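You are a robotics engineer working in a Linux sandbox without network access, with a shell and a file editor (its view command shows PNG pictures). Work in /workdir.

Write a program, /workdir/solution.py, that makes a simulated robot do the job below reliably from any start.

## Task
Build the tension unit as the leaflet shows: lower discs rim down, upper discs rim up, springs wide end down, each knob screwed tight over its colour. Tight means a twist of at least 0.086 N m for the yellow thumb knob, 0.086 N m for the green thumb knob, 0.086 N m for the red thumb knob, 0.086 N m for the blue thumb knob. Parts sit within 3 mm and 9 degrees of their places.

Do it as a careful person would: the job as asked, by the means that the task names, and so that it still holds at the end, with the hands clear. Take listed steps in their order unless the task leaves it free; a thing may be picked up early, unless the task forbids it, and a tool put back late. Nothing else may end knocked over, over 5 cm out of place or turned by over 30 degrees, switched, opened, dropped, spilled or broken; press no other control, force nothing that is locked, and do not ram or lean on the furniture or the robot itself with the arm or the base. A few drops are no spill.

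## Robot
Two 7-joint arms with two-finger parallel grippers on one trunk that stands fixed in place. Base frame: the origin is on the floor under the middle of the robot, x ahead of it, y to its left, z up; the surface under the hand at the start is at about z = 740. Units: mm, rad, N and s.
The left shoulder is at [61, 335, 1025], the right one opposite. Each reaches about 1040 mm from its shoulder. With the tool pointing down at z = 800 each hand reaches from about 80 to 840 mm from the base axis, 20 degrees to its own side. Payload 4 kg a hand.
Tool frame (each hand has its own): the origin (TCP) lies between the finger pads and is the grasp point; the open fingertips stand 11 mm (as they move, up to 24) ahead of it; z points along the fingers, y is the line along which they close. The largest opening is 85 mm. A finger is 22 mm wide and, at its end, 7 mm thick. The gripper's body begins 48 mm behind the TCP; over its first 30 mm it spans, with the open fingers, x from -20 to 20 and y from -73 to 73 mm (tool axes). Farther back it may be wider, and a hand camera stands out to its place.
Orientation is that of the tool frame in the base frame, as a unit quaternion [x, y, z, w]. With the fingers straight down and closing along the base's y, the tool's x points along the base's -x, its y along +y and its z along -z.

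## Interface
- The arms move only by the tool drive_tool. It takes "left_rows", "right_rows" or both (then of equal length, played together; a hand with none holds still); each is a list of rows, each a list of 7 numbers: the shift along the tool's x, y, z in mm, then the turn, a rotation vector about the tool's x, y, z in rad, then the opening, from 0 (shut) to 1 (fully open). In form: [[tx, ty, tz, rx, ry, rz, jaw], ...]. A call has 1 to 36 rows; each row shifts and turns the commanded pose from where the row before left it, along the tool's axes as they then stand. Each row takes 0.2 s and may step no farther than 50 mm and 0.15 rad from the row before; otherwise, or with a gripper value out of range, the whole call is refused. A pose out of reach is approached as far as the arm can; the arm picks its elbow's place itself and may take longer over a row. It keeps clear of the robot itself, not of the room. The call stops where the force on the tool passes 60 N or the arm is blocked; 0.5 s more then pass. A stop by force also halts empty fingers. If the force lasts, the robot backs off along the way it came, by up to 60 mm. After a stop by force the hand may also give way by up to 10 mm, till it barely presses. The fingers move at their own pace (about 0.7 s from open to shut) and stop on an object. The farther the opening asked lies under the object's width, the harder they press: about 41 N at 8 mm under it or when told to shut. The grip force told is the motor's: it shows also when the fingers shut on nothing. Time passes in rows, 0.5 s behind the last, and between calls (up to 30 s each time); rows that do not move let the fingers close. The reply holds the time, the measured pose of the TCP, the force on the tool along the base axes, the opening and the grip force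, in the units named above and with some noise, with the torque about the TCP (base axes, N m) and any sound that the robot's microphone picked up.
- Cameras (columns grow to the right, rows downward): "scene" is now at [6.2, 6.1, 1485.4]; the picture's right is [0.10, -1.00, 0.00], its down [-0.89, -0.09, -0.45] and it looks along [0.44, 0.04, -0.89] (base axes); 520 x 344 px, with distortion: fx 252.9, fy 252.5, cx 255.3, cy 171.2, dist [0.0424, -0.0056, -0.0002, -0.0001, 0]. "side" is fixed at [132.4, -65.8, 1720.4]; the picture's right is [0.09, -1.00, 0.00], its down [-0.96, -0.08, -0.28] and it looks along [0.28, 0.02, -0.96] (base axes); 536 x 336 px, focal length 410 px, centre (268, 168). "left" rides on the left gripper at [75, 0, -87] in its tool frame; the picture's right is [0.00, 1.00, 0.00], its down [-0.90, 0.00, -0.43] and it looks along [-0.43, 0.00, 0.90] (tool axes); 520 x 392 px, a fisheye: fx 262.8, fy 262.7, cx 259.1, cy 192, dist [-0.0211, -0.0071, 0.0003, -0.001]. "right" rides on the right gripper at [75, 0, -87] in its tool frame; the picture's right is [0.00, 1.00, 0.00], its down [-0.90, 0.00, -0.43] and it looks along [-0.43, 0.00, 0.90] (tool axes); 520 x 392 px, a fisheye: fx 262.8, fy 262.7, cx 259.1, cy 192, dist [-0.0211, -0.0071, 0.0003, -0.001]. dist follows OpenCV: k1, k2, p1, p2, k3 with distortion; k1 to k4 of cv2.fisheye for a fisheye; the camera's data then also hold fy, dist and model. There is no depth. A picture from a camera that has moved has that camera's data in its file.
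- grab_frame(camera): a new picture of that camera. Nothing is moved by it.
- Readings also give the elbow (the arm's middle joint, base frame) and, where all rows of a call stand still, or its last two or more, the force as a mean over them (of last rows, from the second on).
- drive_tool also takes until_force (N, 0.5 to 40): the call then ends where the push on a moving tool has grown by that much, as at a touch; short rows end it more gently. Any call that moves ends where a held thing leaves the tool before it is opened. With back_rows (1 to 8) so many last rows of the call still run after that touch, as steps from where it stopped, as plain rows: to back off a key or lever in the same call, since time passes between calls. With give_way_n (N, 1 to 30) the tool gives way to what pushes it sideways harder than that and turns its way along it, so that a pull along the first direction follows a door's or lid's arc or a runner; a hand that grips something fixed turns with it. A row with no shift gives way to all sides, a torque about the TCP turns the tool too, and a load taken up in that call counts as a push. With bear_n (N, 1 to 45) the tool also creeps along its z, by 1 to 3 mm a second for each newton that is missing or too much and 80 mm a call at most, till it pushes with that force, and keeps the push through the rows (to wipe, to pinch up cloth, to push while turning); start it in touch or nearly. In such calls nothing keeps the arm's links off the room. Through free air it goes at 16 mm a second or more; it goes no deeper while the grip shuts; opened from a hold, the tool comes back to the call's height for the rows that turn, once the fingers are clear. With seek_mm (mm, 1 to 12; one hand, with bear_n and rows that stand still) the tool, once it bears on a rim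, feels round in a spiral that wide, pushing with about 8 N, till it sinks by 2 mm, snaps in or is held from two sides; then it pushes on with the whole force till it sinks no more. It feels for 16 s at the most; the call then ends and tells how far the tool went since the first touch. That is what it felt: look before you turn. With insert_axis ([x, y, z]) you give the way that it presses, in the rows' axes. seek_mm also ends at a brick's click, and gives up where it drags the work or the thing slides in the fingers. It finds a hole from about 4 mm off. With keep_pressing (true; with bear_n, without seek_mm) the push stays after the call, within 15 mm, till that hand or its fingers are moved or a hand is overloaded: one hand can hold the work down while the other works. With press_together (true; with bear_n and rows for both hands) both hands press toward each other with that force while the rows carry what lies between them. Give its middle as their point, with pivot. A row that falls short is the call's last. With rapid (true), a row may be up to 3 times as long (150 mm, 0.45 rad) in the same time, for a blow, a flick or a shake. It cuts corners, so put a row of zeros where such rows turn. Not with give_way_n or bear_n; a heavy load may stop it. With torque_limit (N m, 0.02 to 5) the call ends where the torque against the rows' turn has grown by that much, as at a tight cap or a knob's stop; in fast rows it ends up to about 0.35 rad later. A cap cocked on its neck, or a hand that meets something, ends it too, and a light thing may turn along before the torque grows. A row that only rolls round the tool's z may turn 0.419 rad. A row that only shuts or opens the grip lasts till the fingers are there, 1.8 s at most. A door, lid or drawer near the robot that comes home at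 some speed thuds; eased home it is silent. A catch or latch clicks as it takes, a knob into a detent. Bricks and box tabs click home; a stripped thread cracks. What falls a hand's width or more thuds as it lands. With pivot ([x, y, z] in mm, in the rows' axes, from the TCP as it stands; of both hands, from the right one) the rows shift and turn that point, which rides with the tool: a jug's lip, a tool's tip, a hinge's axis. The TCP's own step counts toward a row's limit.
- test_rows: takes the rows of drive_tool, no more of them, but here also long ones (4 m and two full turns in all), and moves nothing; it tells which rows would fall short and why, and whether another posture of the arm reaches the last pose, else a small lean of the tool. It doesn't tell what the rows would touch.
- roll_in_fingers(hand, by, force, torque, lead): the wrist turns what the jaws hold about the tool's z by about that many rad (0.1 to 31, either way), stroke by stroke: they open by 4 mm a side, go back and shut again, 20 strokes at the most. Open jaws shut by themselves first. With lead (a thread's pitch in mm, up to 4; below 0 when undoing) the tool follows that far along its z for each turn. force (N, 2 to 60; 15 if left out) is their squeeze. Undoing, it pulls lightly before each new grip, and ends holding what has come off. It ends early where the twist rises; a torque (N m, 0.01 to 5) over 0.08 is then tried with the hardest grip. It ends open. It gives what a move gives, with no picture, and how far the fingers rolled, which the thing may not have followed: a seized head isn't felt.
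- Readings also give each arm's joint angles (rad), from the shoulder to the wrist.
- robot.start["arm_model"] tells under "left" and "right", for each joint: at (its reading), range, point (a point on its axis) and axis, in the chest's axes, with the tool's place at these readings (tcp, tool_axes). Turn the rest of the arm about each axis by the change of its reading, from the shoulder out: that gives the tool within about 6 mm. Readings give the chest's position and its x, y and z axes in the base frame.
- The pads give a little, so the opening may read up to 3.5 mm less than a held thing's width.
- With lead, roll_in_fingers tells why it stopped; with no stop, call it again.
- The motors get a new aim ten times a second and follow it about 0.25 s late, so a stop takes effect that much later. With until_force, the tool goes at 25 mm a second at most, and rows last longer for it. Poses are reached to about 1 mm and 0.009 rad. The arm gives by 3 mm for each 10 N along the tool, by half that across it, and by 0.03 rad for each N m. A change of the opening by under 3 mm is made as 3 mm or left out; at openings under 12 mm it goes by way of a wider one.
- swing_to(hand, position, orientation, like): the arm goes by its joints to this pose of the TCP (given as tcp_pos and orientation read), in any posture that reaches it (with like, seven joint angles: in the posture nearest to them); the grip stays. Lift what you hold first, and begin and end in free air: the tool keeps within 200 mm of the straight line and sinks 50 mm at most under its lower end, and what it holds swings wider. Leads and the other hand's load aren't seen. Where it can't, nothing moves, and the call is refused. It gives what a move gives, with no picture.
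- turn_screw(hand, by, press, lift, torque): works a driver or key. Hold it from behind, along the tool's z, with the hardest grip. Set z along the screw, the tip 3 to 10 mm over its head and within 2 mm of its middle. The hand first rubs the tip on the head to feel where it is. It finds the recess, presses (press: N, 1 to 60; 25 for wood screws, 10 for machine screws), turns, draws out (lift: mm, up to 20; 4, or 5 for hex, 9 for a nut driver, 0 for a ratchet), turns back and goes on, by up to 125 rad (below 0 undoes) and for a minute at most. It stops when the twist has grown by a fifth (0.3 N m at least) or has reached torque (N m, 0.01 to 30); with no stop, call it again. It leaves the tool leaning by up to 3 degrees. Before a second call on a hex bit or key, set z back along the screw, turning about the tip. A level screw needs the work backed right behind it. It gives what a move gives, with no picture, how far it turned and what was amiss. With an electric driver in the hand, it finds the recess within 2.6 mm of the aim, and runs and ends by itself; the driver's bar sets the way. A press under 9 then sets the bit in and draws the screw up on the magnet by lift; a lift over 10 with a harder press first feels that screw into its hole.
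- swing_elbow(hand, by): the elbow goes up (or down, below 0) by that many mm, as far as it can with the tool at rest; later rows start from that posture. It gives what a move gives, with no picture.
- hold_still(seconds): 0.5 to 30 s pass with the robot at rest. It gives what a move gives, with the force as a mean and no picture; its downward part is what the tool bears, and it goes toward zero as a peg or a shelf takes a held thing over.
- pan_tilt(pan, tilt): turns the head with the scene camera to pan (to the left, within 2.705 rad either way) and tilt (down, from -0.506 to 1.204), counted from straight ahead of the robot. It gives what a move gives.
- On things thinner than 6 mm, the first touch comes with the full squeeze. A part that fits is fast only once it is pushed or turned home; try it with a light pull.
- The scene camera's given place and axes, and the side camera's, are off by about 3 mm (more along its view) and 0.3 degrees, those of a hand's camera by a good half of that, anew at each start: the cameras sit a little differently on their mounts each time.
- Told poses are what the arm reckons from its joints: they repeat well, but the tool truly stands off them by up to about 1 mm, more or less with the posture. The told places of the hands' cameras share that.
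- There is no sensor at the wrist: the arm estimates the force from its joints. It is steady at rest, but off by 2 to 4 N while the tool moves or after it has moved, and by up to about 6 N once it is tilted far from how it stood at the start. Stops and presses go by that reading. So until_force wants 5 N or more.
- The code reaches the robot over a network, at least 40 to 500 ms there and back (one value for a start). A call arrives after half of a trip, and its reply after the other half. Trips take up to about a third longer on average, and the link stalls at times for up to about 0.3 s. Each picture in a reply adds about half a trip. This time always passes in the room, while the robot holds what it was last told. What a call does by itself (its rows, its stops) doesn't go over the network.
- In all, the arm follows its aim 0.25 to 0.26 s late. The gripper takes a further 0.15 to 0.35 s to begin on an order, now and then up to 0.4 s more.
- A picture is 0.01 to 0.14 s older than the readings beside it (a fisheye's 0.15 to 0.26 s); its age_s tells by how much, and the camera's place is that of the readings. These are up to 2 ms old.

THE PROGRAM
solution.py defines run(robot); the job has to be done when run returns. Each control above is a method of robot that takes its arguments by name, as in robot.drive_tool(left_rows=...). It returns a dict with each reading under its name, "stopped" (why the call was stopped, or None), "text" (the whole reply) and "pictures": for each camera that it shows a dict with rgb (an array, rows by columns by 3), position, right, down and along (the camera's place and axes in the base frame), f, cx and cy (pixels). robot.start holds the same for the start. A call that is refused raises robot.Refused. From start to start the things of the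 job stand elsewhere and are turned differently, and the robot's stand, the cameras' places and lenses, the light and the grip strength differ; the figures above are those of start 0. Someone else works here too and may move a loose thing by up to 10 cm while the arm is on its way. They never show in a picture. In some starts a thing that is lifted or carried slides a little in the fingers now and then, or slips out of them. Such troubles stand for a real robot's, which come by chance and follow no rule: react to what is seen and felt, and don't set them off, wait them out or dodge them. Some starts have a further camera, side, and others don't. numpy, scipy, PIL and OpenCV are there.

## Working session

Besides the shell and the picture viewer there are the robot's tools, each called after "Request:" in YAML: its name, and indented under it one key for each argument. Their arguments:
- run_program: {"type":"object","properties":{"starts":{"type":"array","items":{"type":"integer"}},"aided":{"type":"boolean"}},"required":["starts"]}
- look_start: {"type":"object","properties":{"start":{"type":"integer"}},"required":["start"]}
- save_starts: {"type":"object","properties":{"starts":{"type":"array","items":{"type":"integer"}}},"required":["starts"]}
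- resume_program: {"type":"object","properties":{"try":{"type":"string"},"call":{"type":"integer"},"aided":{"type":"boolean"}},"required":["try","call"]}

Start 0 reads:
t: 0.0
left_tcp_pos: [446.7, 108.2, 1076.7]
left_orientation: [0.0, 1.0, 0.0, 0.0]
left_wrist_force: [0.0, 0.0, 0.0]
left_ft_torque: [0.0, 0.0, 0.0]
left_opening: 85.1
left_grip_force: 0.1
left_joint angles: [0.218, 0.36, -0.447, 1.354, 0.154, 1.461, 2.484]
left_elbow: [203.1, 304.0, 1420.0]
right_tcp_pos: [455.7, -296.9, 1055.1]
right_orientation: [0.0, 1.0, 0.0, 0.001]
right_wrist_force: [0.0, 0.0, 0.0]
right_ft_torque: [0.0, 0.0, 0.0]
right_opening: 85.1
right_grip_force: 0.1
right_joint angles: [-0.785, 0.621, -1.497, 1.555, 0.621, 1.539, 2.424]
right_elbow: [221.8, -508.0, 1370.1]
chest position: [-0.2, -0.1, 1024.7]
chest axes: [[1.0, 0.0004, 0.0], [-0.0004, 1.0, 0.0], [0.0, 0.0, 1.0]]
head pan, tilt: [0.098, 1.108]
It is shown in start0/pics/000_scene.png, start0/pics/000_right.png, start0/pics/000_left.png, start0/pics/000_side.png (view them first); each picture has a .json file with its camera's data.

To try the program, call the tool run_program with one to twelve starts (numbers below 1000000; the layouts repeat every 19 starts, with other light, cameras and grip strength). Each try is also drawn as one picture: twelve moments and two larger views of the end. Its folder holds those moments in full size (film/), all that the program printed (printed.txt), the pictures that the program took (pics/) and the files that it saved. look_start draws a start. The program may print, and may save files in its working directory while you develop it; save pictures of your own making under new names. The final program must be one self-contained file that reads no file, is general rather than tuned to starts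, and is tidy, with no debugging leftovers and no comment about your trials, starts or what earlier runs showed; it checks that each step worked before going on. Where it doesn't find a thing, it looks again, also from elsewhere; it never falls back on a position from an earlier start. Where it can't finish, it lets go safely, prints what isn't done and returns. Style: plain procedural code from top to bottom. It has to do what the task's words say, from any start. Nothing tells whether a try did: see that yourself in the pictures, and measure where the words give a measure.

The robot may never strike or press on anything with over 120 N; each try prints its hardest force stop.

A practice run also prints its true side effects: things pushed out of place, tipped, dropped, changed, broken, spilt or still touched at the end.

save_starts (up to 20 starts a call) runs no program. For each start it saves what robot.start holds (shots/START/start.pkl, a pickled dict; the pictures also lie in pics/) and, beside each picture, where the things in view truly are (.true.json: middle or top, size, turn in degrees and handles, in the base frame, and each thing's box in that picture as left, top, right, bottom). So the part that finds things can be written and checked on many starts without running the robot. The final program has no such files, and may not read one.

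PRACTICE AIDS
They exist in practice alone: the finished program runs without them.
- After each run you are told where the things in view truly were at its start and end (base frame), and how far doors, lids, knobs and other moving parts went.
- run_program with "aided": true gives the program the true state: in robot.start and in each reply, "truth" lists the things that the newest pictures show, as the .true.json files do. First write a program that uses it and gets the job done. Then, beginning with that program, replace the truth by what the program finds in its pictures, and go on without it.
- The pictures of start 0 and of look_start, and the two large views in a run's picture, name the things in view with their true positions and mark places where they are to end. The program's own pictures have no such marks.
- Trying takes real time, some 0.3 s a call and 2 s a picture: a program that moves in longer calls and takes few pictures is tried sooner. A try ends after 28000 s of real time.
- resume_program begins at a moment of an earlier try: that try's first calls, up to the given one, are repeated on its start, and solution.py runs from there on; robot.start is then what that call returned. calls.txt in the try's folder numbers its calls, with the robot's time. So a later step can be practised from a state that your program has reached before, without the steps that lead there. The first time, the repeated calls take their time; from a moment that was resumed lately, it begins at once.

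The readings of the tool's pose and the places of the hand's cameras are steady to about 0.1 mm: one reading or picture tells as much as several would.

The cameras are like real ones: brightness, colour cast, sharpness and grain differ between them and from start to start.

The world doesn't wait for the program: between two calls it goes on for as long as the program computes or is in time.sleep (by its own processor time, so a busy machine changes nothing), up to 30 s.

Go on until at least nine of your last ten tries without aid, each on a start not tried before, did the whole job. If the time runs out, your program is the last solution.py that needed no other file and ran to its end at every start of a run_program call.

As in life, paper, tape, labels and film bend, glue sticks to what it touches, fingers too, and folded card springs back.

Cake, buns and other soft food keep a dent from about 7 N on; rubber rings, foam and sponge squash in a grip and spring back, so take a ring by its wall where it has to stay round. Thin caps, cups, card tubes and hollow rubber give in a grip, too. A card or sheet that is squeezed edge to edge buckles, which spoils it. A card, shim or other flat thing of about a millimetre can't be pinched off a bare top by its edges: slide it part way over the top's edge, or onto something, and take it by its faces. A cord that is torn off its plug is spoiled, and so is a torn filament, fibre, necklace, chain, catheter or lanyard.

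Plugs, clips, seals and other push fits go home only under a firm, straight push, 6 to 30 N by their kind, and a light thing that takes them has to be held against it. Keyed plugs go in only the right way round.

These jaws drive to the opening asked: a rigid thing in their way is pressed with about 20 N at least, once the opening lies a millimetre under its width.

```bash
cd /workdir; ls -laR . | head -60; nproc; free -g; python3 -c "import cv2, scipy, numpy; print(cv2.__version__, scipy.__version__, numpy.__version__)"; pip list 2>/dev/null
```

```text
.:
total 16
drwxr-xr-x  4 agent agent 4096 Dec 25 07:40 .
drwxr-xr-x 22 root  root  4096 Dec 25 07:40 ..
drwxr-xr-x  2 agent agent 4096 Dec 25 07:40 pics
drwxr-xr-x  3 agent agent 4096 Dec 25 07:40 start0

./pics:
total 8
drwxr-xr-x 2 agent agent 4096 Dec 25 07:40 .
drwxr-xr-x 4 agent agent 4096 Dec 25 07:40 ..

./start0:
total 12
drwxr-xr-x 3 agent agent 4096 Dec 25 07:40 .
drwxr-xr-x 4 agent agent 4096 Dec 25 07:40 ..
drwxr-xr-x 2 agent agent 4096 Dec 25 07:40 pics

./start0/pics:
total 1272
drwxr-xr-x 2 agent agent   4096 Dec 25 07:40 .
drwxr-xr-x 3 agent agent   4096 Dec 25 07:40 ..
-rw-r--r-- 1 agent agent    272 Jan  1  1970 000_left.json
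-rw-r--r-- 1 agent agent 332015 Jan  1  1970 000_left.png
-rw-r--r-- 1 agent agent    273 Jan  1  1970 000_right.json
-rw-r--r-- 1 agent agent 354235 Jan  1  1970 000_right.png
-rw-r--r-- 1 agent agent    272 Jan  1  1970 000_scene.json
-rw-r--r-- 1 agent agent 313698 Jan  1  1970 000_scene.png
-rw-r--r-- 1 agent agent    195 Jan  1  1970 000_side.json
-rw-r--r-- 1 agent agent 266996 Jan  1  1970 000_side.png
2
               total        used        free      shared  buff/cache   available
Mem:               3           0           3           0           0           3
Swap:              0           0           0
4.12.0 1.16.1 2.3.5
```

View /workdir/start0/pics/000_scene.png

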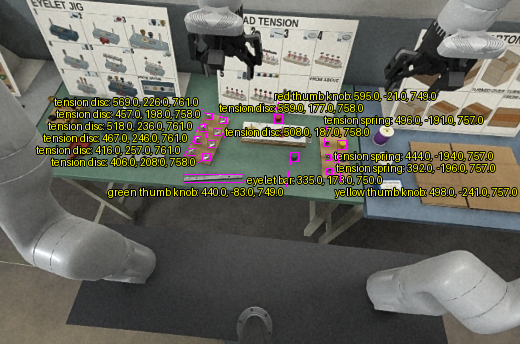

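View /workdir/start0/pics/000_right.png

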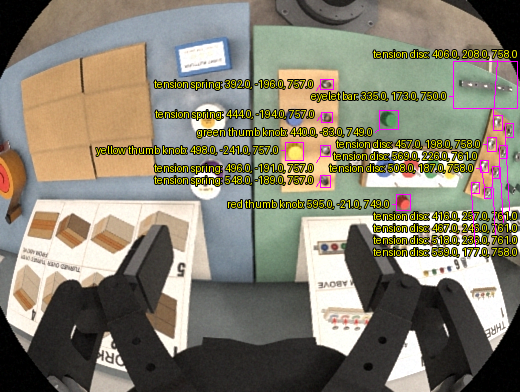

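View /workdir/start0/pics/000_left.png

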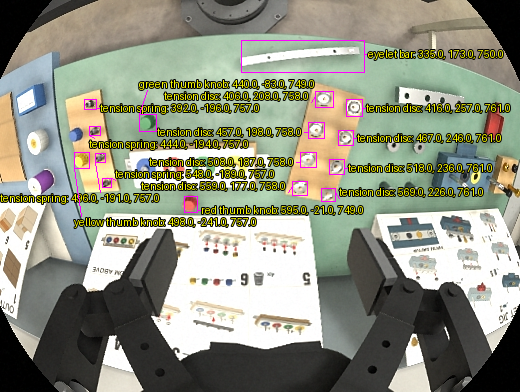

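View /workdir/start0/pics/000_side.png

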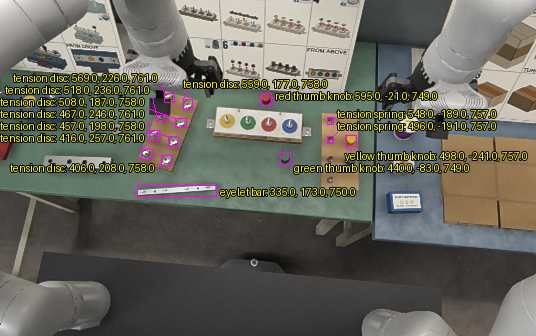

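Request:
save_starts:
  starts: [0,1,2,3,4,5,6,7,8,9,10,11,12,13,14,15,16,17,18]

```text
shots/0: start.pkl, pics/000_scene.true.json, pics/000_right.true.json, pics/000_left.true.json, pics/000_side.true.json
shots/1: start.pkl, pics/000_scene.true.json, pics/000_right.true.json, pics/000_left.true.json, pics/000_side.true.json
shots/2: start.pkl, pics/000_scene.true.json, pics/000_right.true.json, pics/000_left.true.json, pics/000_side.true.json
shots/3: start.pkl, pics/000_scene.true.json, pics/000_right.true.json, pics/000_left.true.json, pics/000_side.true.json
shots/4: start.pkl, pics/000_scene.true.json, pics/000_right.true.json, pics/000_left.true.json, pics/000_side.true.json
shots/5: start.pkl, pics/000_scene.true.json, pics/000_right.true.json, pics/000_left.true.json, pics/000_side.true.json
shots/6: start.pkl, pics/000_scene.true.json, pics/000_right.true.json, pics/000_left.true.json, pics/000_side.true.json
shots/7: start.pkl, pics/000_scene.true.json, pics/000_right.true.json, pics/000_left.true.json, pics/000_side.true.json
shots/8: start.pkl, pics/000_scene.true.json, pics/000_right.true.json, pics/000_left.true.json, pics/000_side.true.json
shots/9: start.pkl, pics/000_scene.true.json, pics/000_right.true.json, pics/000_left.true.json, pics/000_side.true.json
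shots/10: start.pkl, pics/000_scene.true.json, pics/000_right.true.json, pics/000_left.true.json, pics/000_side.true.json
shots/11: start.pkl, pics/000_scene.true.json, pics/000_right.true.json, pics/000_left.true.json, pics/000_side.true.json
shots/12: start.pkl, pics/000_scene.true.json, pics/000_right.true.json, pics/000_left.true.json, pics/000_side.true.json
shots/13: start.pkl, pics/000_scene.true.json, pics/000_right.true.json, pics/000_left.true.json, pics/000_side.true.json
shots/14: start.pkl, pics/000_scene.true.json, pics/000_right.true.json, pics/000_left.true.json, pics/000_side.true.json
shots/15: start.pkl, pics/000_scene.true.json, pics/000_right.true.json, pics/000_left.true.json, pics/000_side.true.json
shots/16: start.pkl, pics/000_scene.true.json, pics/000_right.true.json, pics/000_left.true.json, pics/000_side.true.json
shots/17: start.pkl, pics/000_scene.true.json, pics/000_right.true.json, pics/000_left.true.json, pics/000_side.true.json
shots/18: start.pkl, pics/000_scene.true.json, pics/000_right.true.json, pics/000_left.true.json, pics/000_side.true.json
```

```bash
cd /workdir; cat start0/pics/*.json; ls -R shots | head -40
```

```text
{"position": [372.6, 107.7, 1163.9], "right": [-0.0022, 1.0, -0.0018], "down": [0.9027, 0.0028, 0.4303], "along": [0.4303, -0.0006, -0.9027], "f": 262.8, "cx": 259.1, "cy": 192.0, "fy": 262.7, "dist": [-0.0211, -0.0071, 0.0003, -0.001], "model": "fisheye", "age_s": 0.215}{"position": [380.4, -296.9, 1141.5], "right": [-0.0016, 1.0, -0.0017], "down": [0.9022, 0.0022, 0.4314], "along": [0.4314, -0.0009, -0.9022], "f": 262.8, "cx": 259.1, "cy": 192.0, "fy": 262.7, "dist": [-0.0211, -0.0071, 0.0003, -0.001], "model": "fisheye", "age_s": 0.231}{"position": [6.2, 6.1, 1485.4], "right": [0.0981, -0.9952, 0.0], "down":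 [-0.8905, -0.0878, -0.4465], "along": [0.4443, 0.0438, -0.8948], "f": 252.9, "cx": 255.3, "cy": 171.2, "fy": 252.5, "dist": [0.0424, -0.0056, -0.0002, -0.0001, 0], "model": "radial", "age_s": 0.102}{"position": [132.4, -65.8, 1720.4], "right": [0.0879, -0.9961, 0.0], "down": [-0.9572, -0.0845, -0.2767], "along": [0.2756, 0.0243, -0.961], "f": 409.7, "cx": 268.0, "cy": 168.0, "age_s": 0.103}shots:
0
1
10
11
12
13
14
15
16
17
18
2
3
4
5
6
7
8
9

shots/0:
pics
start.pkl

shots/0/pics:
000_left.json
000_left.png
000_left.true.json
000_right.json
000_right.png
000_right.true.json
000_scene.json
000_scene.png
000_scene.true.json
000_side.json
000_side.png
000_side.true.json

shots/1:
```

```bash
cd /workdir; cat shots/0/pics/000_side.true.json; echo; python3 -c "
import pickle
s=pickle.load(open('shots/0/start.pkl','rb'))
for k,v in s.items():
    if k=='pictures':
        for c,p in v.items(): print(c,{a:(b if a!='rgb' else b.shape) for a,b in p.items()})
    else: print(k,v)
"
mkdir -p v; python3 -c "
import cv2
for c in ['scene','left','right','side']:
    im=cv2.imread(f'shots/0/pics/000_{c}.png'); cv2.imwrite(f'v/s0_{c}.png',cv2.resize(im,None,fx=3,fy=3,interpolation=cv2.INTER_CUBIC))
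"
```

```text
{"time_s": 0.0, "things": [{"name": "eyelet bar", "centre": [335.0, 173.0, 750.0], "size": [190.0, 12.0, 20.0], "yaw": -81.0, "tilt": 0, "foot_top_z": [740.0, 760.0], "box": [137, 185, 216, 196]}, {"name": "tension disc", "centre": [406.0, 208.0, 758.0], "size": [25.0, 24.0, 5.0], "yaw": 78.0, "tilt": 180, "foot_top_z": [756.0, 761.0], "box": [161, 155, 171, 165]}, {"name": "tension disc", "centre": [416.0, 257.0, 761.0], "size": [25.0, 24.0, 5.0], "yaw": 78.0, "tilt": 0, "foot_top_z": [759.0, 764.0], "box": [141, 149, 152, 159]}, {"name": "tension spring", "centre": [392.0, -196.0, 757.0], "size": [15.0, 15.0, 18.0], "yaw": -87.0, "tilt": 0, "foot_top_z": [748.0, 766.0]}, {"name": "tension disc", "centre": [457.0, 198.0, 758.0], "size": [25.0, 24.0, 5.0], "yaw": 78.0, "tilt": 180, "foot_top_z": [756.0, 761.0], "box": [168, 136, 178, 146]}, {"name": "tension disc", "centre": [467.0, 246.0, 761.0], "size": [25.0, 24.0, 5.0], "yaw": 78.0, "tilt": 0, "foot_top_z": [759.0, 764.0], "box": [149, 130, 159, 140]}, {"name": "tension spring", "centre": [444.0, -194.0, 757.0], "size": [15.0, 15.0, 18.0], "yaw": -87.0, "tilt": 0, "foot_top_z": [748.0, 766.0]}, {"name": "tension disc", "centre": [508.0, 187.0, 758.0], "size": [25.0, 24.0, 5.0], "yaw": 78.0, "tilt": 180, "foot_top_z": [756.0, 761.0], "box": [175, 118, 186, 127]}, {"name": "tension disc", "centre": [518.0, 236.0, 761.0], "size": [25.0, 24.0, 5.0], "yaw": 78.0, "tilt": 0, "foot_top_z": [759.0, 764.0], "box": [156, 115, 166, 121]}, {"name": "tension spring", "centre": [496.0, -191.0, 757.0], "size": [15.0, 15.0, 18.0], "yaw": -87.0, "tilt": 0, "foot_top_z": [748.0, 766.0], "box": [327, 136, 333, 143]}, {"name": "tension disc", "centre": [559.0, 177.0, 758.0], "size": [25.0, 24.0, 5.0], "yaw": 78.0, "tilt":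 180, "foot_top_z": [756.0, 761.0], "box": [183, 99, 192, 109]}, {"name": "tension disc", "centre": [569.0, 226.0, 761.0], "size": [25.0, 24.0, 5.0], "yaw": 78.0, "tilt": 0, "foot_top_z": [759.0, 764.0], "box": [164, 93, 174, 102]}, {"name": "tension spring", "centre": [548.0, -189.0, 757.0], "size": [15.0, 15.0, 18.0], "yaw": -87.0, "tilt": 0, "foot_top_z": [748.0, 766.0], "box": [327, 117, 333, 124]}, {"name": "yellow thumb knob", "centre": [498.0, -241.0, 757.0], "size": [26.0, 24.0, 18.0], "yaw": -87.0, "tilt": 0, "foot_top_z": [748.0, 766.0], "box": [345, 135, 356, 146]}, {"name": "green thumb knob", "centre": [440.0, -83.0, 749.0], "size": [26.0, 24.0, 18.0], "yaw": -175.0, "tilt": 0, "foot_top_z": [740.0, 758.0], "box": [280, 152, 290, 164]}, {"name": "red thumb knob", "centre": [595.0, -21.0, 749.0], "size": [26.0, 24.0, 18.0], "yaw": -179.0, "tilt": 0, "foot_top_z": [740.0, 758.0], "box": [261, 93, 271, 105]}]}
stopped None
text t: 0.0
left_tcp_pos: [446.7, 108.2, 1076.7]
left_orientation: [0.0, 1.0, 0.0, 0.0]
left_wrist_force: [0.0, 0.0, 0.0]
left_ft_torque: [0.0, 0.0, 0.0]
left_opening: 85.1
left_grip_force: 0.1
left_joint angles: [0.218, 0.36, -0.447, 1.354, 0.154, 1.461, 2.484]
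left_elbow: [203.1, 304.0, 1420.0]
right_tcp_pos: [455.7, -296.9, 1055.1]
right_orientation: [0.0, 1.0, 0.0, 0.001]
right_wrist_force: [0.0, 0.0, 0.0]
right_ft_torque: [0.0, 0.0, 0.0]
right_opening: 85.1
right_grip_force: 0.1
right_joint angles: [-0.785, 0.621, -1.497, 1.555, 0.621, 1.539, 2.424]
right_elbow: [221.8, -508.0, 1370.1]
chest position: [-0.2, -0.1, 1024.7]
chest axes: [[1.0, 0.0004, 0.0], [-0.0004, 1.0, 0.0], [0.0, 0.0, 1.0]]
head pan, tilt: [0.098, 1.108]
t 0.0
left_tcp_pos [446.7, 108.2, 1076.7]
left_orientation [0.0, 1.0, 0.0, 0.0]
left_wrist_force [0.0, 0.0, 0.0]
left_ft_torque [0.0, 0.0, 0.0]
left_opening 85.1
left_grip_force 0.1
left_joint angles [0.218, 0.36, -0.447, 1.354, 0.154, 1.461, 2.484]
left_elbow [203.1, 304.0, 1420.0]
right_tcp_pos [455.7, -296.9, 1055.1]
right_orientation [0.0, 1.0, 0.0, 0.001]
right_wrist_force [0.0, 0.0, 0.0]
right_ft_torque [0.0, 0.0, 0.0]
right_opening 85.1
right_grip_force 0.1
right_joint angles [-0.785, 0.621, -1.497, 1.555, 0.621, 1.539, 2.424]
right_elbow [221.8, -508.0, 1370.1]
chest position [-0.2, -0.1, 1024.7]
chest axes [[1.0, 0.0004, 0.0], [-0.0004, 1.0, 0.0], [0.0, 0.0, 1.0]]
head pan, tilt [0.098, 1.108]
scene {'position': array([   6.2,    6.1, 1485.4]), 'right': array([ 0.0981, -0.9952,  0.    ]), 'down': array([-0.8905, -0.0878, -0.4465]), 'along': array([ 0.4443,  0.0438, -0.8948]), 'f': 252.9, 'cx': 255.3, 'cy': 171.2, 'fy': 252.5, 'dist': array([ 0.0424, -0.0056, -0.0002, -0.0001,  0.    ]), 'model': 'radial', 'age_s': 0.102, 'rgb': (344, 520, 3)}
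right {'position': array([ 380.4, -296.9, 1141.5]), 'right': array([-0.0016,  1.    , -0.0017]), 'down': array([0.9022, 0.0022, 0.4314]), 'along': array([ 4.314e-01, -9.000e-04, -9.022e-01]), 'f': 262.8, 'cx': 259.1, 'cy': 192.0, 'fy': 262.7, 'dist': array([-0.0211, -0.0071,  0.0003, -0.001 ]), 'model': 'fisheye', 'age_s': 0.231, 'rgb': (392, 520, 3)}
left {'position': array([ 372.6,  107.7, 1163.9]), 'right': array([-0.0022,  1.    , -0.0018]), 'down': array([0.9027, 0.0028, 0.4303]), 'along': array([ 4.303e-01, -6.000e-04, -9.027e-01]), 'f': 262.8, 'cx': 259.1, 'cy': 192.0, 'fy': 262.7, 'dist': array([-0.0211, -0.0071,  0.0003, -0.001 ]), 'model': 'fisheye', 'age_s': 0.215, 'rgb': (392, 520, 3)}
side {'position': array([ 132.4,  -65.8, 1720.4]), 'right': array([ 0.0879, -0.9961,  0.    ]), 'down': array([-0.9572, -0.0845, -0.2767]), 'along': array([ 0.2756,  0.0243, -0.961 ]), 'f': 409.7, 'cx': 268.0, 'cy': 168.0, 'age_s': 0.103, 'rgb': (336, 536, 3)}
arm_model {'left': {'at': [0.21869, 0.35989, -0.44733, 1.35455, 0.15394, 1.46102, 2.48395], 'range': [[-3.05433, 3.05433], [-2.19911, 2.19911], [-3.05433, 3.05433], [0.03491, 2.53073], [-3.05433, 3.05433], [-2.04204, 2.04204], [-3.05433, 3.05433]], 'point': [[60.0, 330.0, -128.4], [61.2, 335.2, 0.0], [134.9, 325.4, 196.9], [203.4, 304.3, 394.8], [363.6, 172.6, 372.9], [446.9, 108.1, 361.4], [446.8, 107.9, 193.9]], 'axis': [[0.0, 0.0, -1.0], [0.2169, 0.9762, 0.0], [0.3438, -0.0764, 0.9359], [0.5908, 0.7923, -0.1523], [0.7867, -0.6076, -0.1094], [0.6113, 0.7914, 0.0001], [0.0002, 0.0, -1.0]], 'slides': [False, False, False, False, False, False, False], 'tcp': [446.8, 107.9, 51.9], 'tool_axes': [[-1.0, 0.0001, -0.0002], [0.0001, 1.0, 0.0], [0.0002, 0.0, -1.0]]}, 'right': {'at': [-0.78592, 0.62186, -1.49732, 1.55561, 0.62151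, 1.53921, 2.42496], 'range': [[-3.05433, 3.05433], [-2.19911, 2.19911], [-3.05433, 3.05433], [0.03491, 2.53073], [-3.05433, 3.05433], [-2.04204, 2.04204], [-3.05433, 3.05433]], 'point': [[60.0, -330.0, -128.4], [56.2, -333.8, 0.0], [138.3, -425.0, 171.0], [221.6, -507.7, 345.7], [375.4, -367.0, 343.0], [455.2, -297.3, 339.8], [455.4, -297.2, 172.4]], 'axis': [[0.0, 0.0, 1.0], [0.7074, 0.7068, 0.0], [-0.4118, 0.4122, -0.8128], [-0.5209, 0.6253, 0.581], [-0.7539, -0.6563, 0.0304], [-0.6566, 0.7542, -0.0012], [-0.0017, 0.0, 1.0]], 'slides': [False, False, False, False, False, False, False], 'tcp': [455.6, -297.2, 30.3], 'tool_axes': [[-1.0, 0.0003, -0.0017], [0.0003, 1.0, 0.0], [0.0017, 0.0, -1.0]]}}
```

View /workdir/v/s0_left.png

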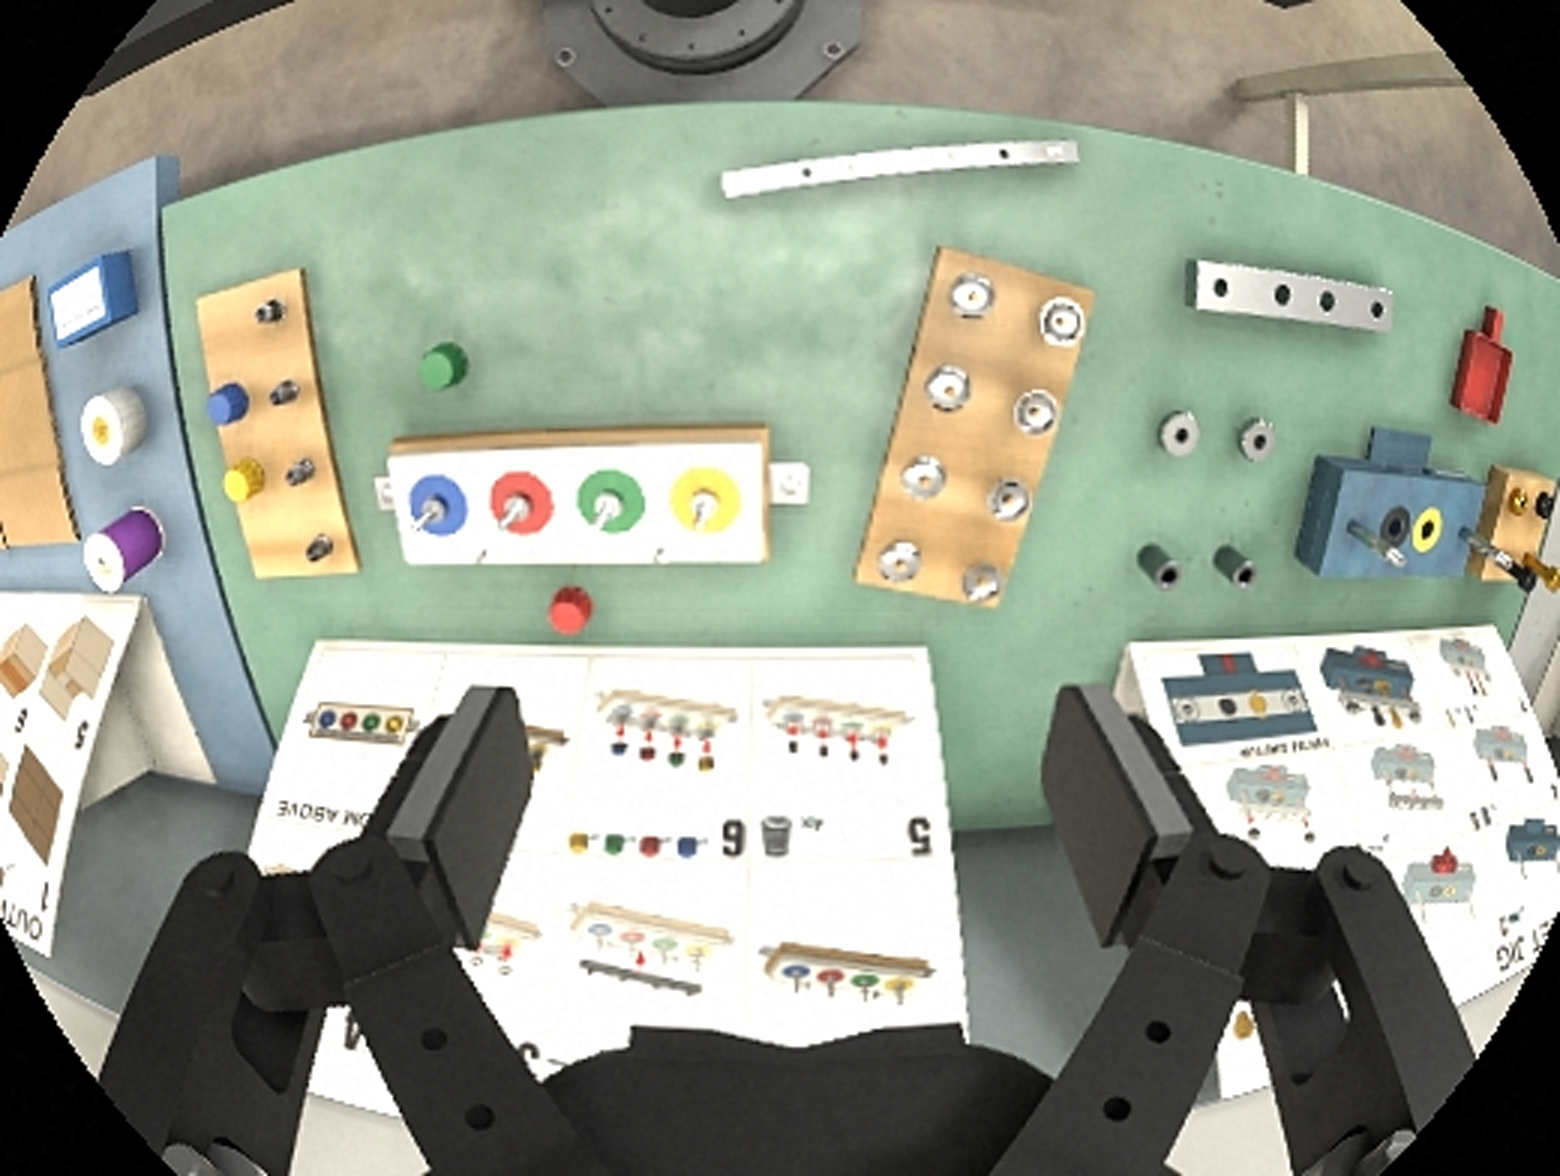

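View /workdir/v/s0_scene.png

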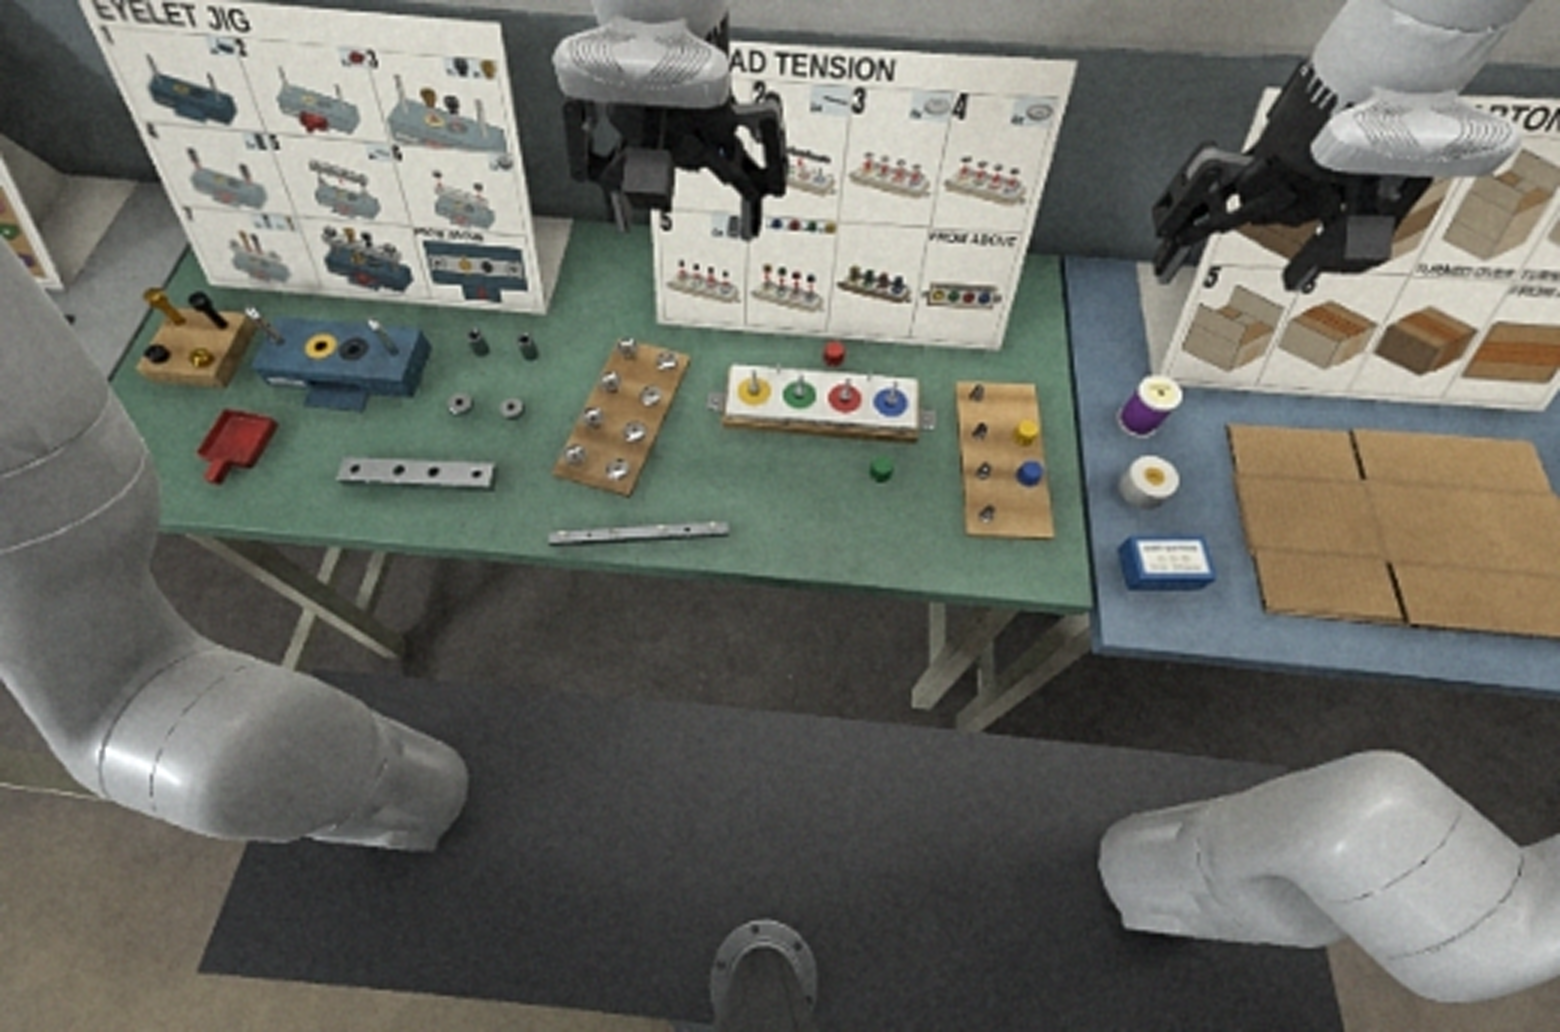

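```bash
cd /workdir; python3 -c "
import cv2, numpy as np
for g in range(4):
    ims=[]
    for s in range(g*6,min(19,g*6+6)):
        im=cv2.imread(f'shots/{s}/pics/000_scene.png')
        print(s,im.shape)
        im=cv2.resize(im[:250],(900,433),interpolation=cv2.INTER_CUBIC)
        cv2.putText(im,str(s),(10,420),0,1,(0,255,255),2)
        ims.append(im)
    while len(ims)<6: ims.append(ims[0]*0)
    cv2.imwrite(f'v/lay{g}.png',np.vstack([np.hstack(ims[i:i+2]) for i in (0,2,4)]))
"
```

```text
0 (344, 520, 3)
1 (344, 520, 3)
2 (344, 520, 3)
3 (344, 520, 3)
4 (344, 520, 3)
5 (344, 520, 3)
6 (344, 520, 3)
7 (344, 520, 3)
8 (344, 520, 3)
9 (344, 520, 3)
10 (344, 520, 3)
11 (344, 520, 3)
12 (344, 520, 3)
13 (344, 520, 3)
14 (344, 520, 3)
15 (344, 520, 3)
16 (344, 520, 3)
17 (344, 520, 3)
18 (344, 520, 3)
```

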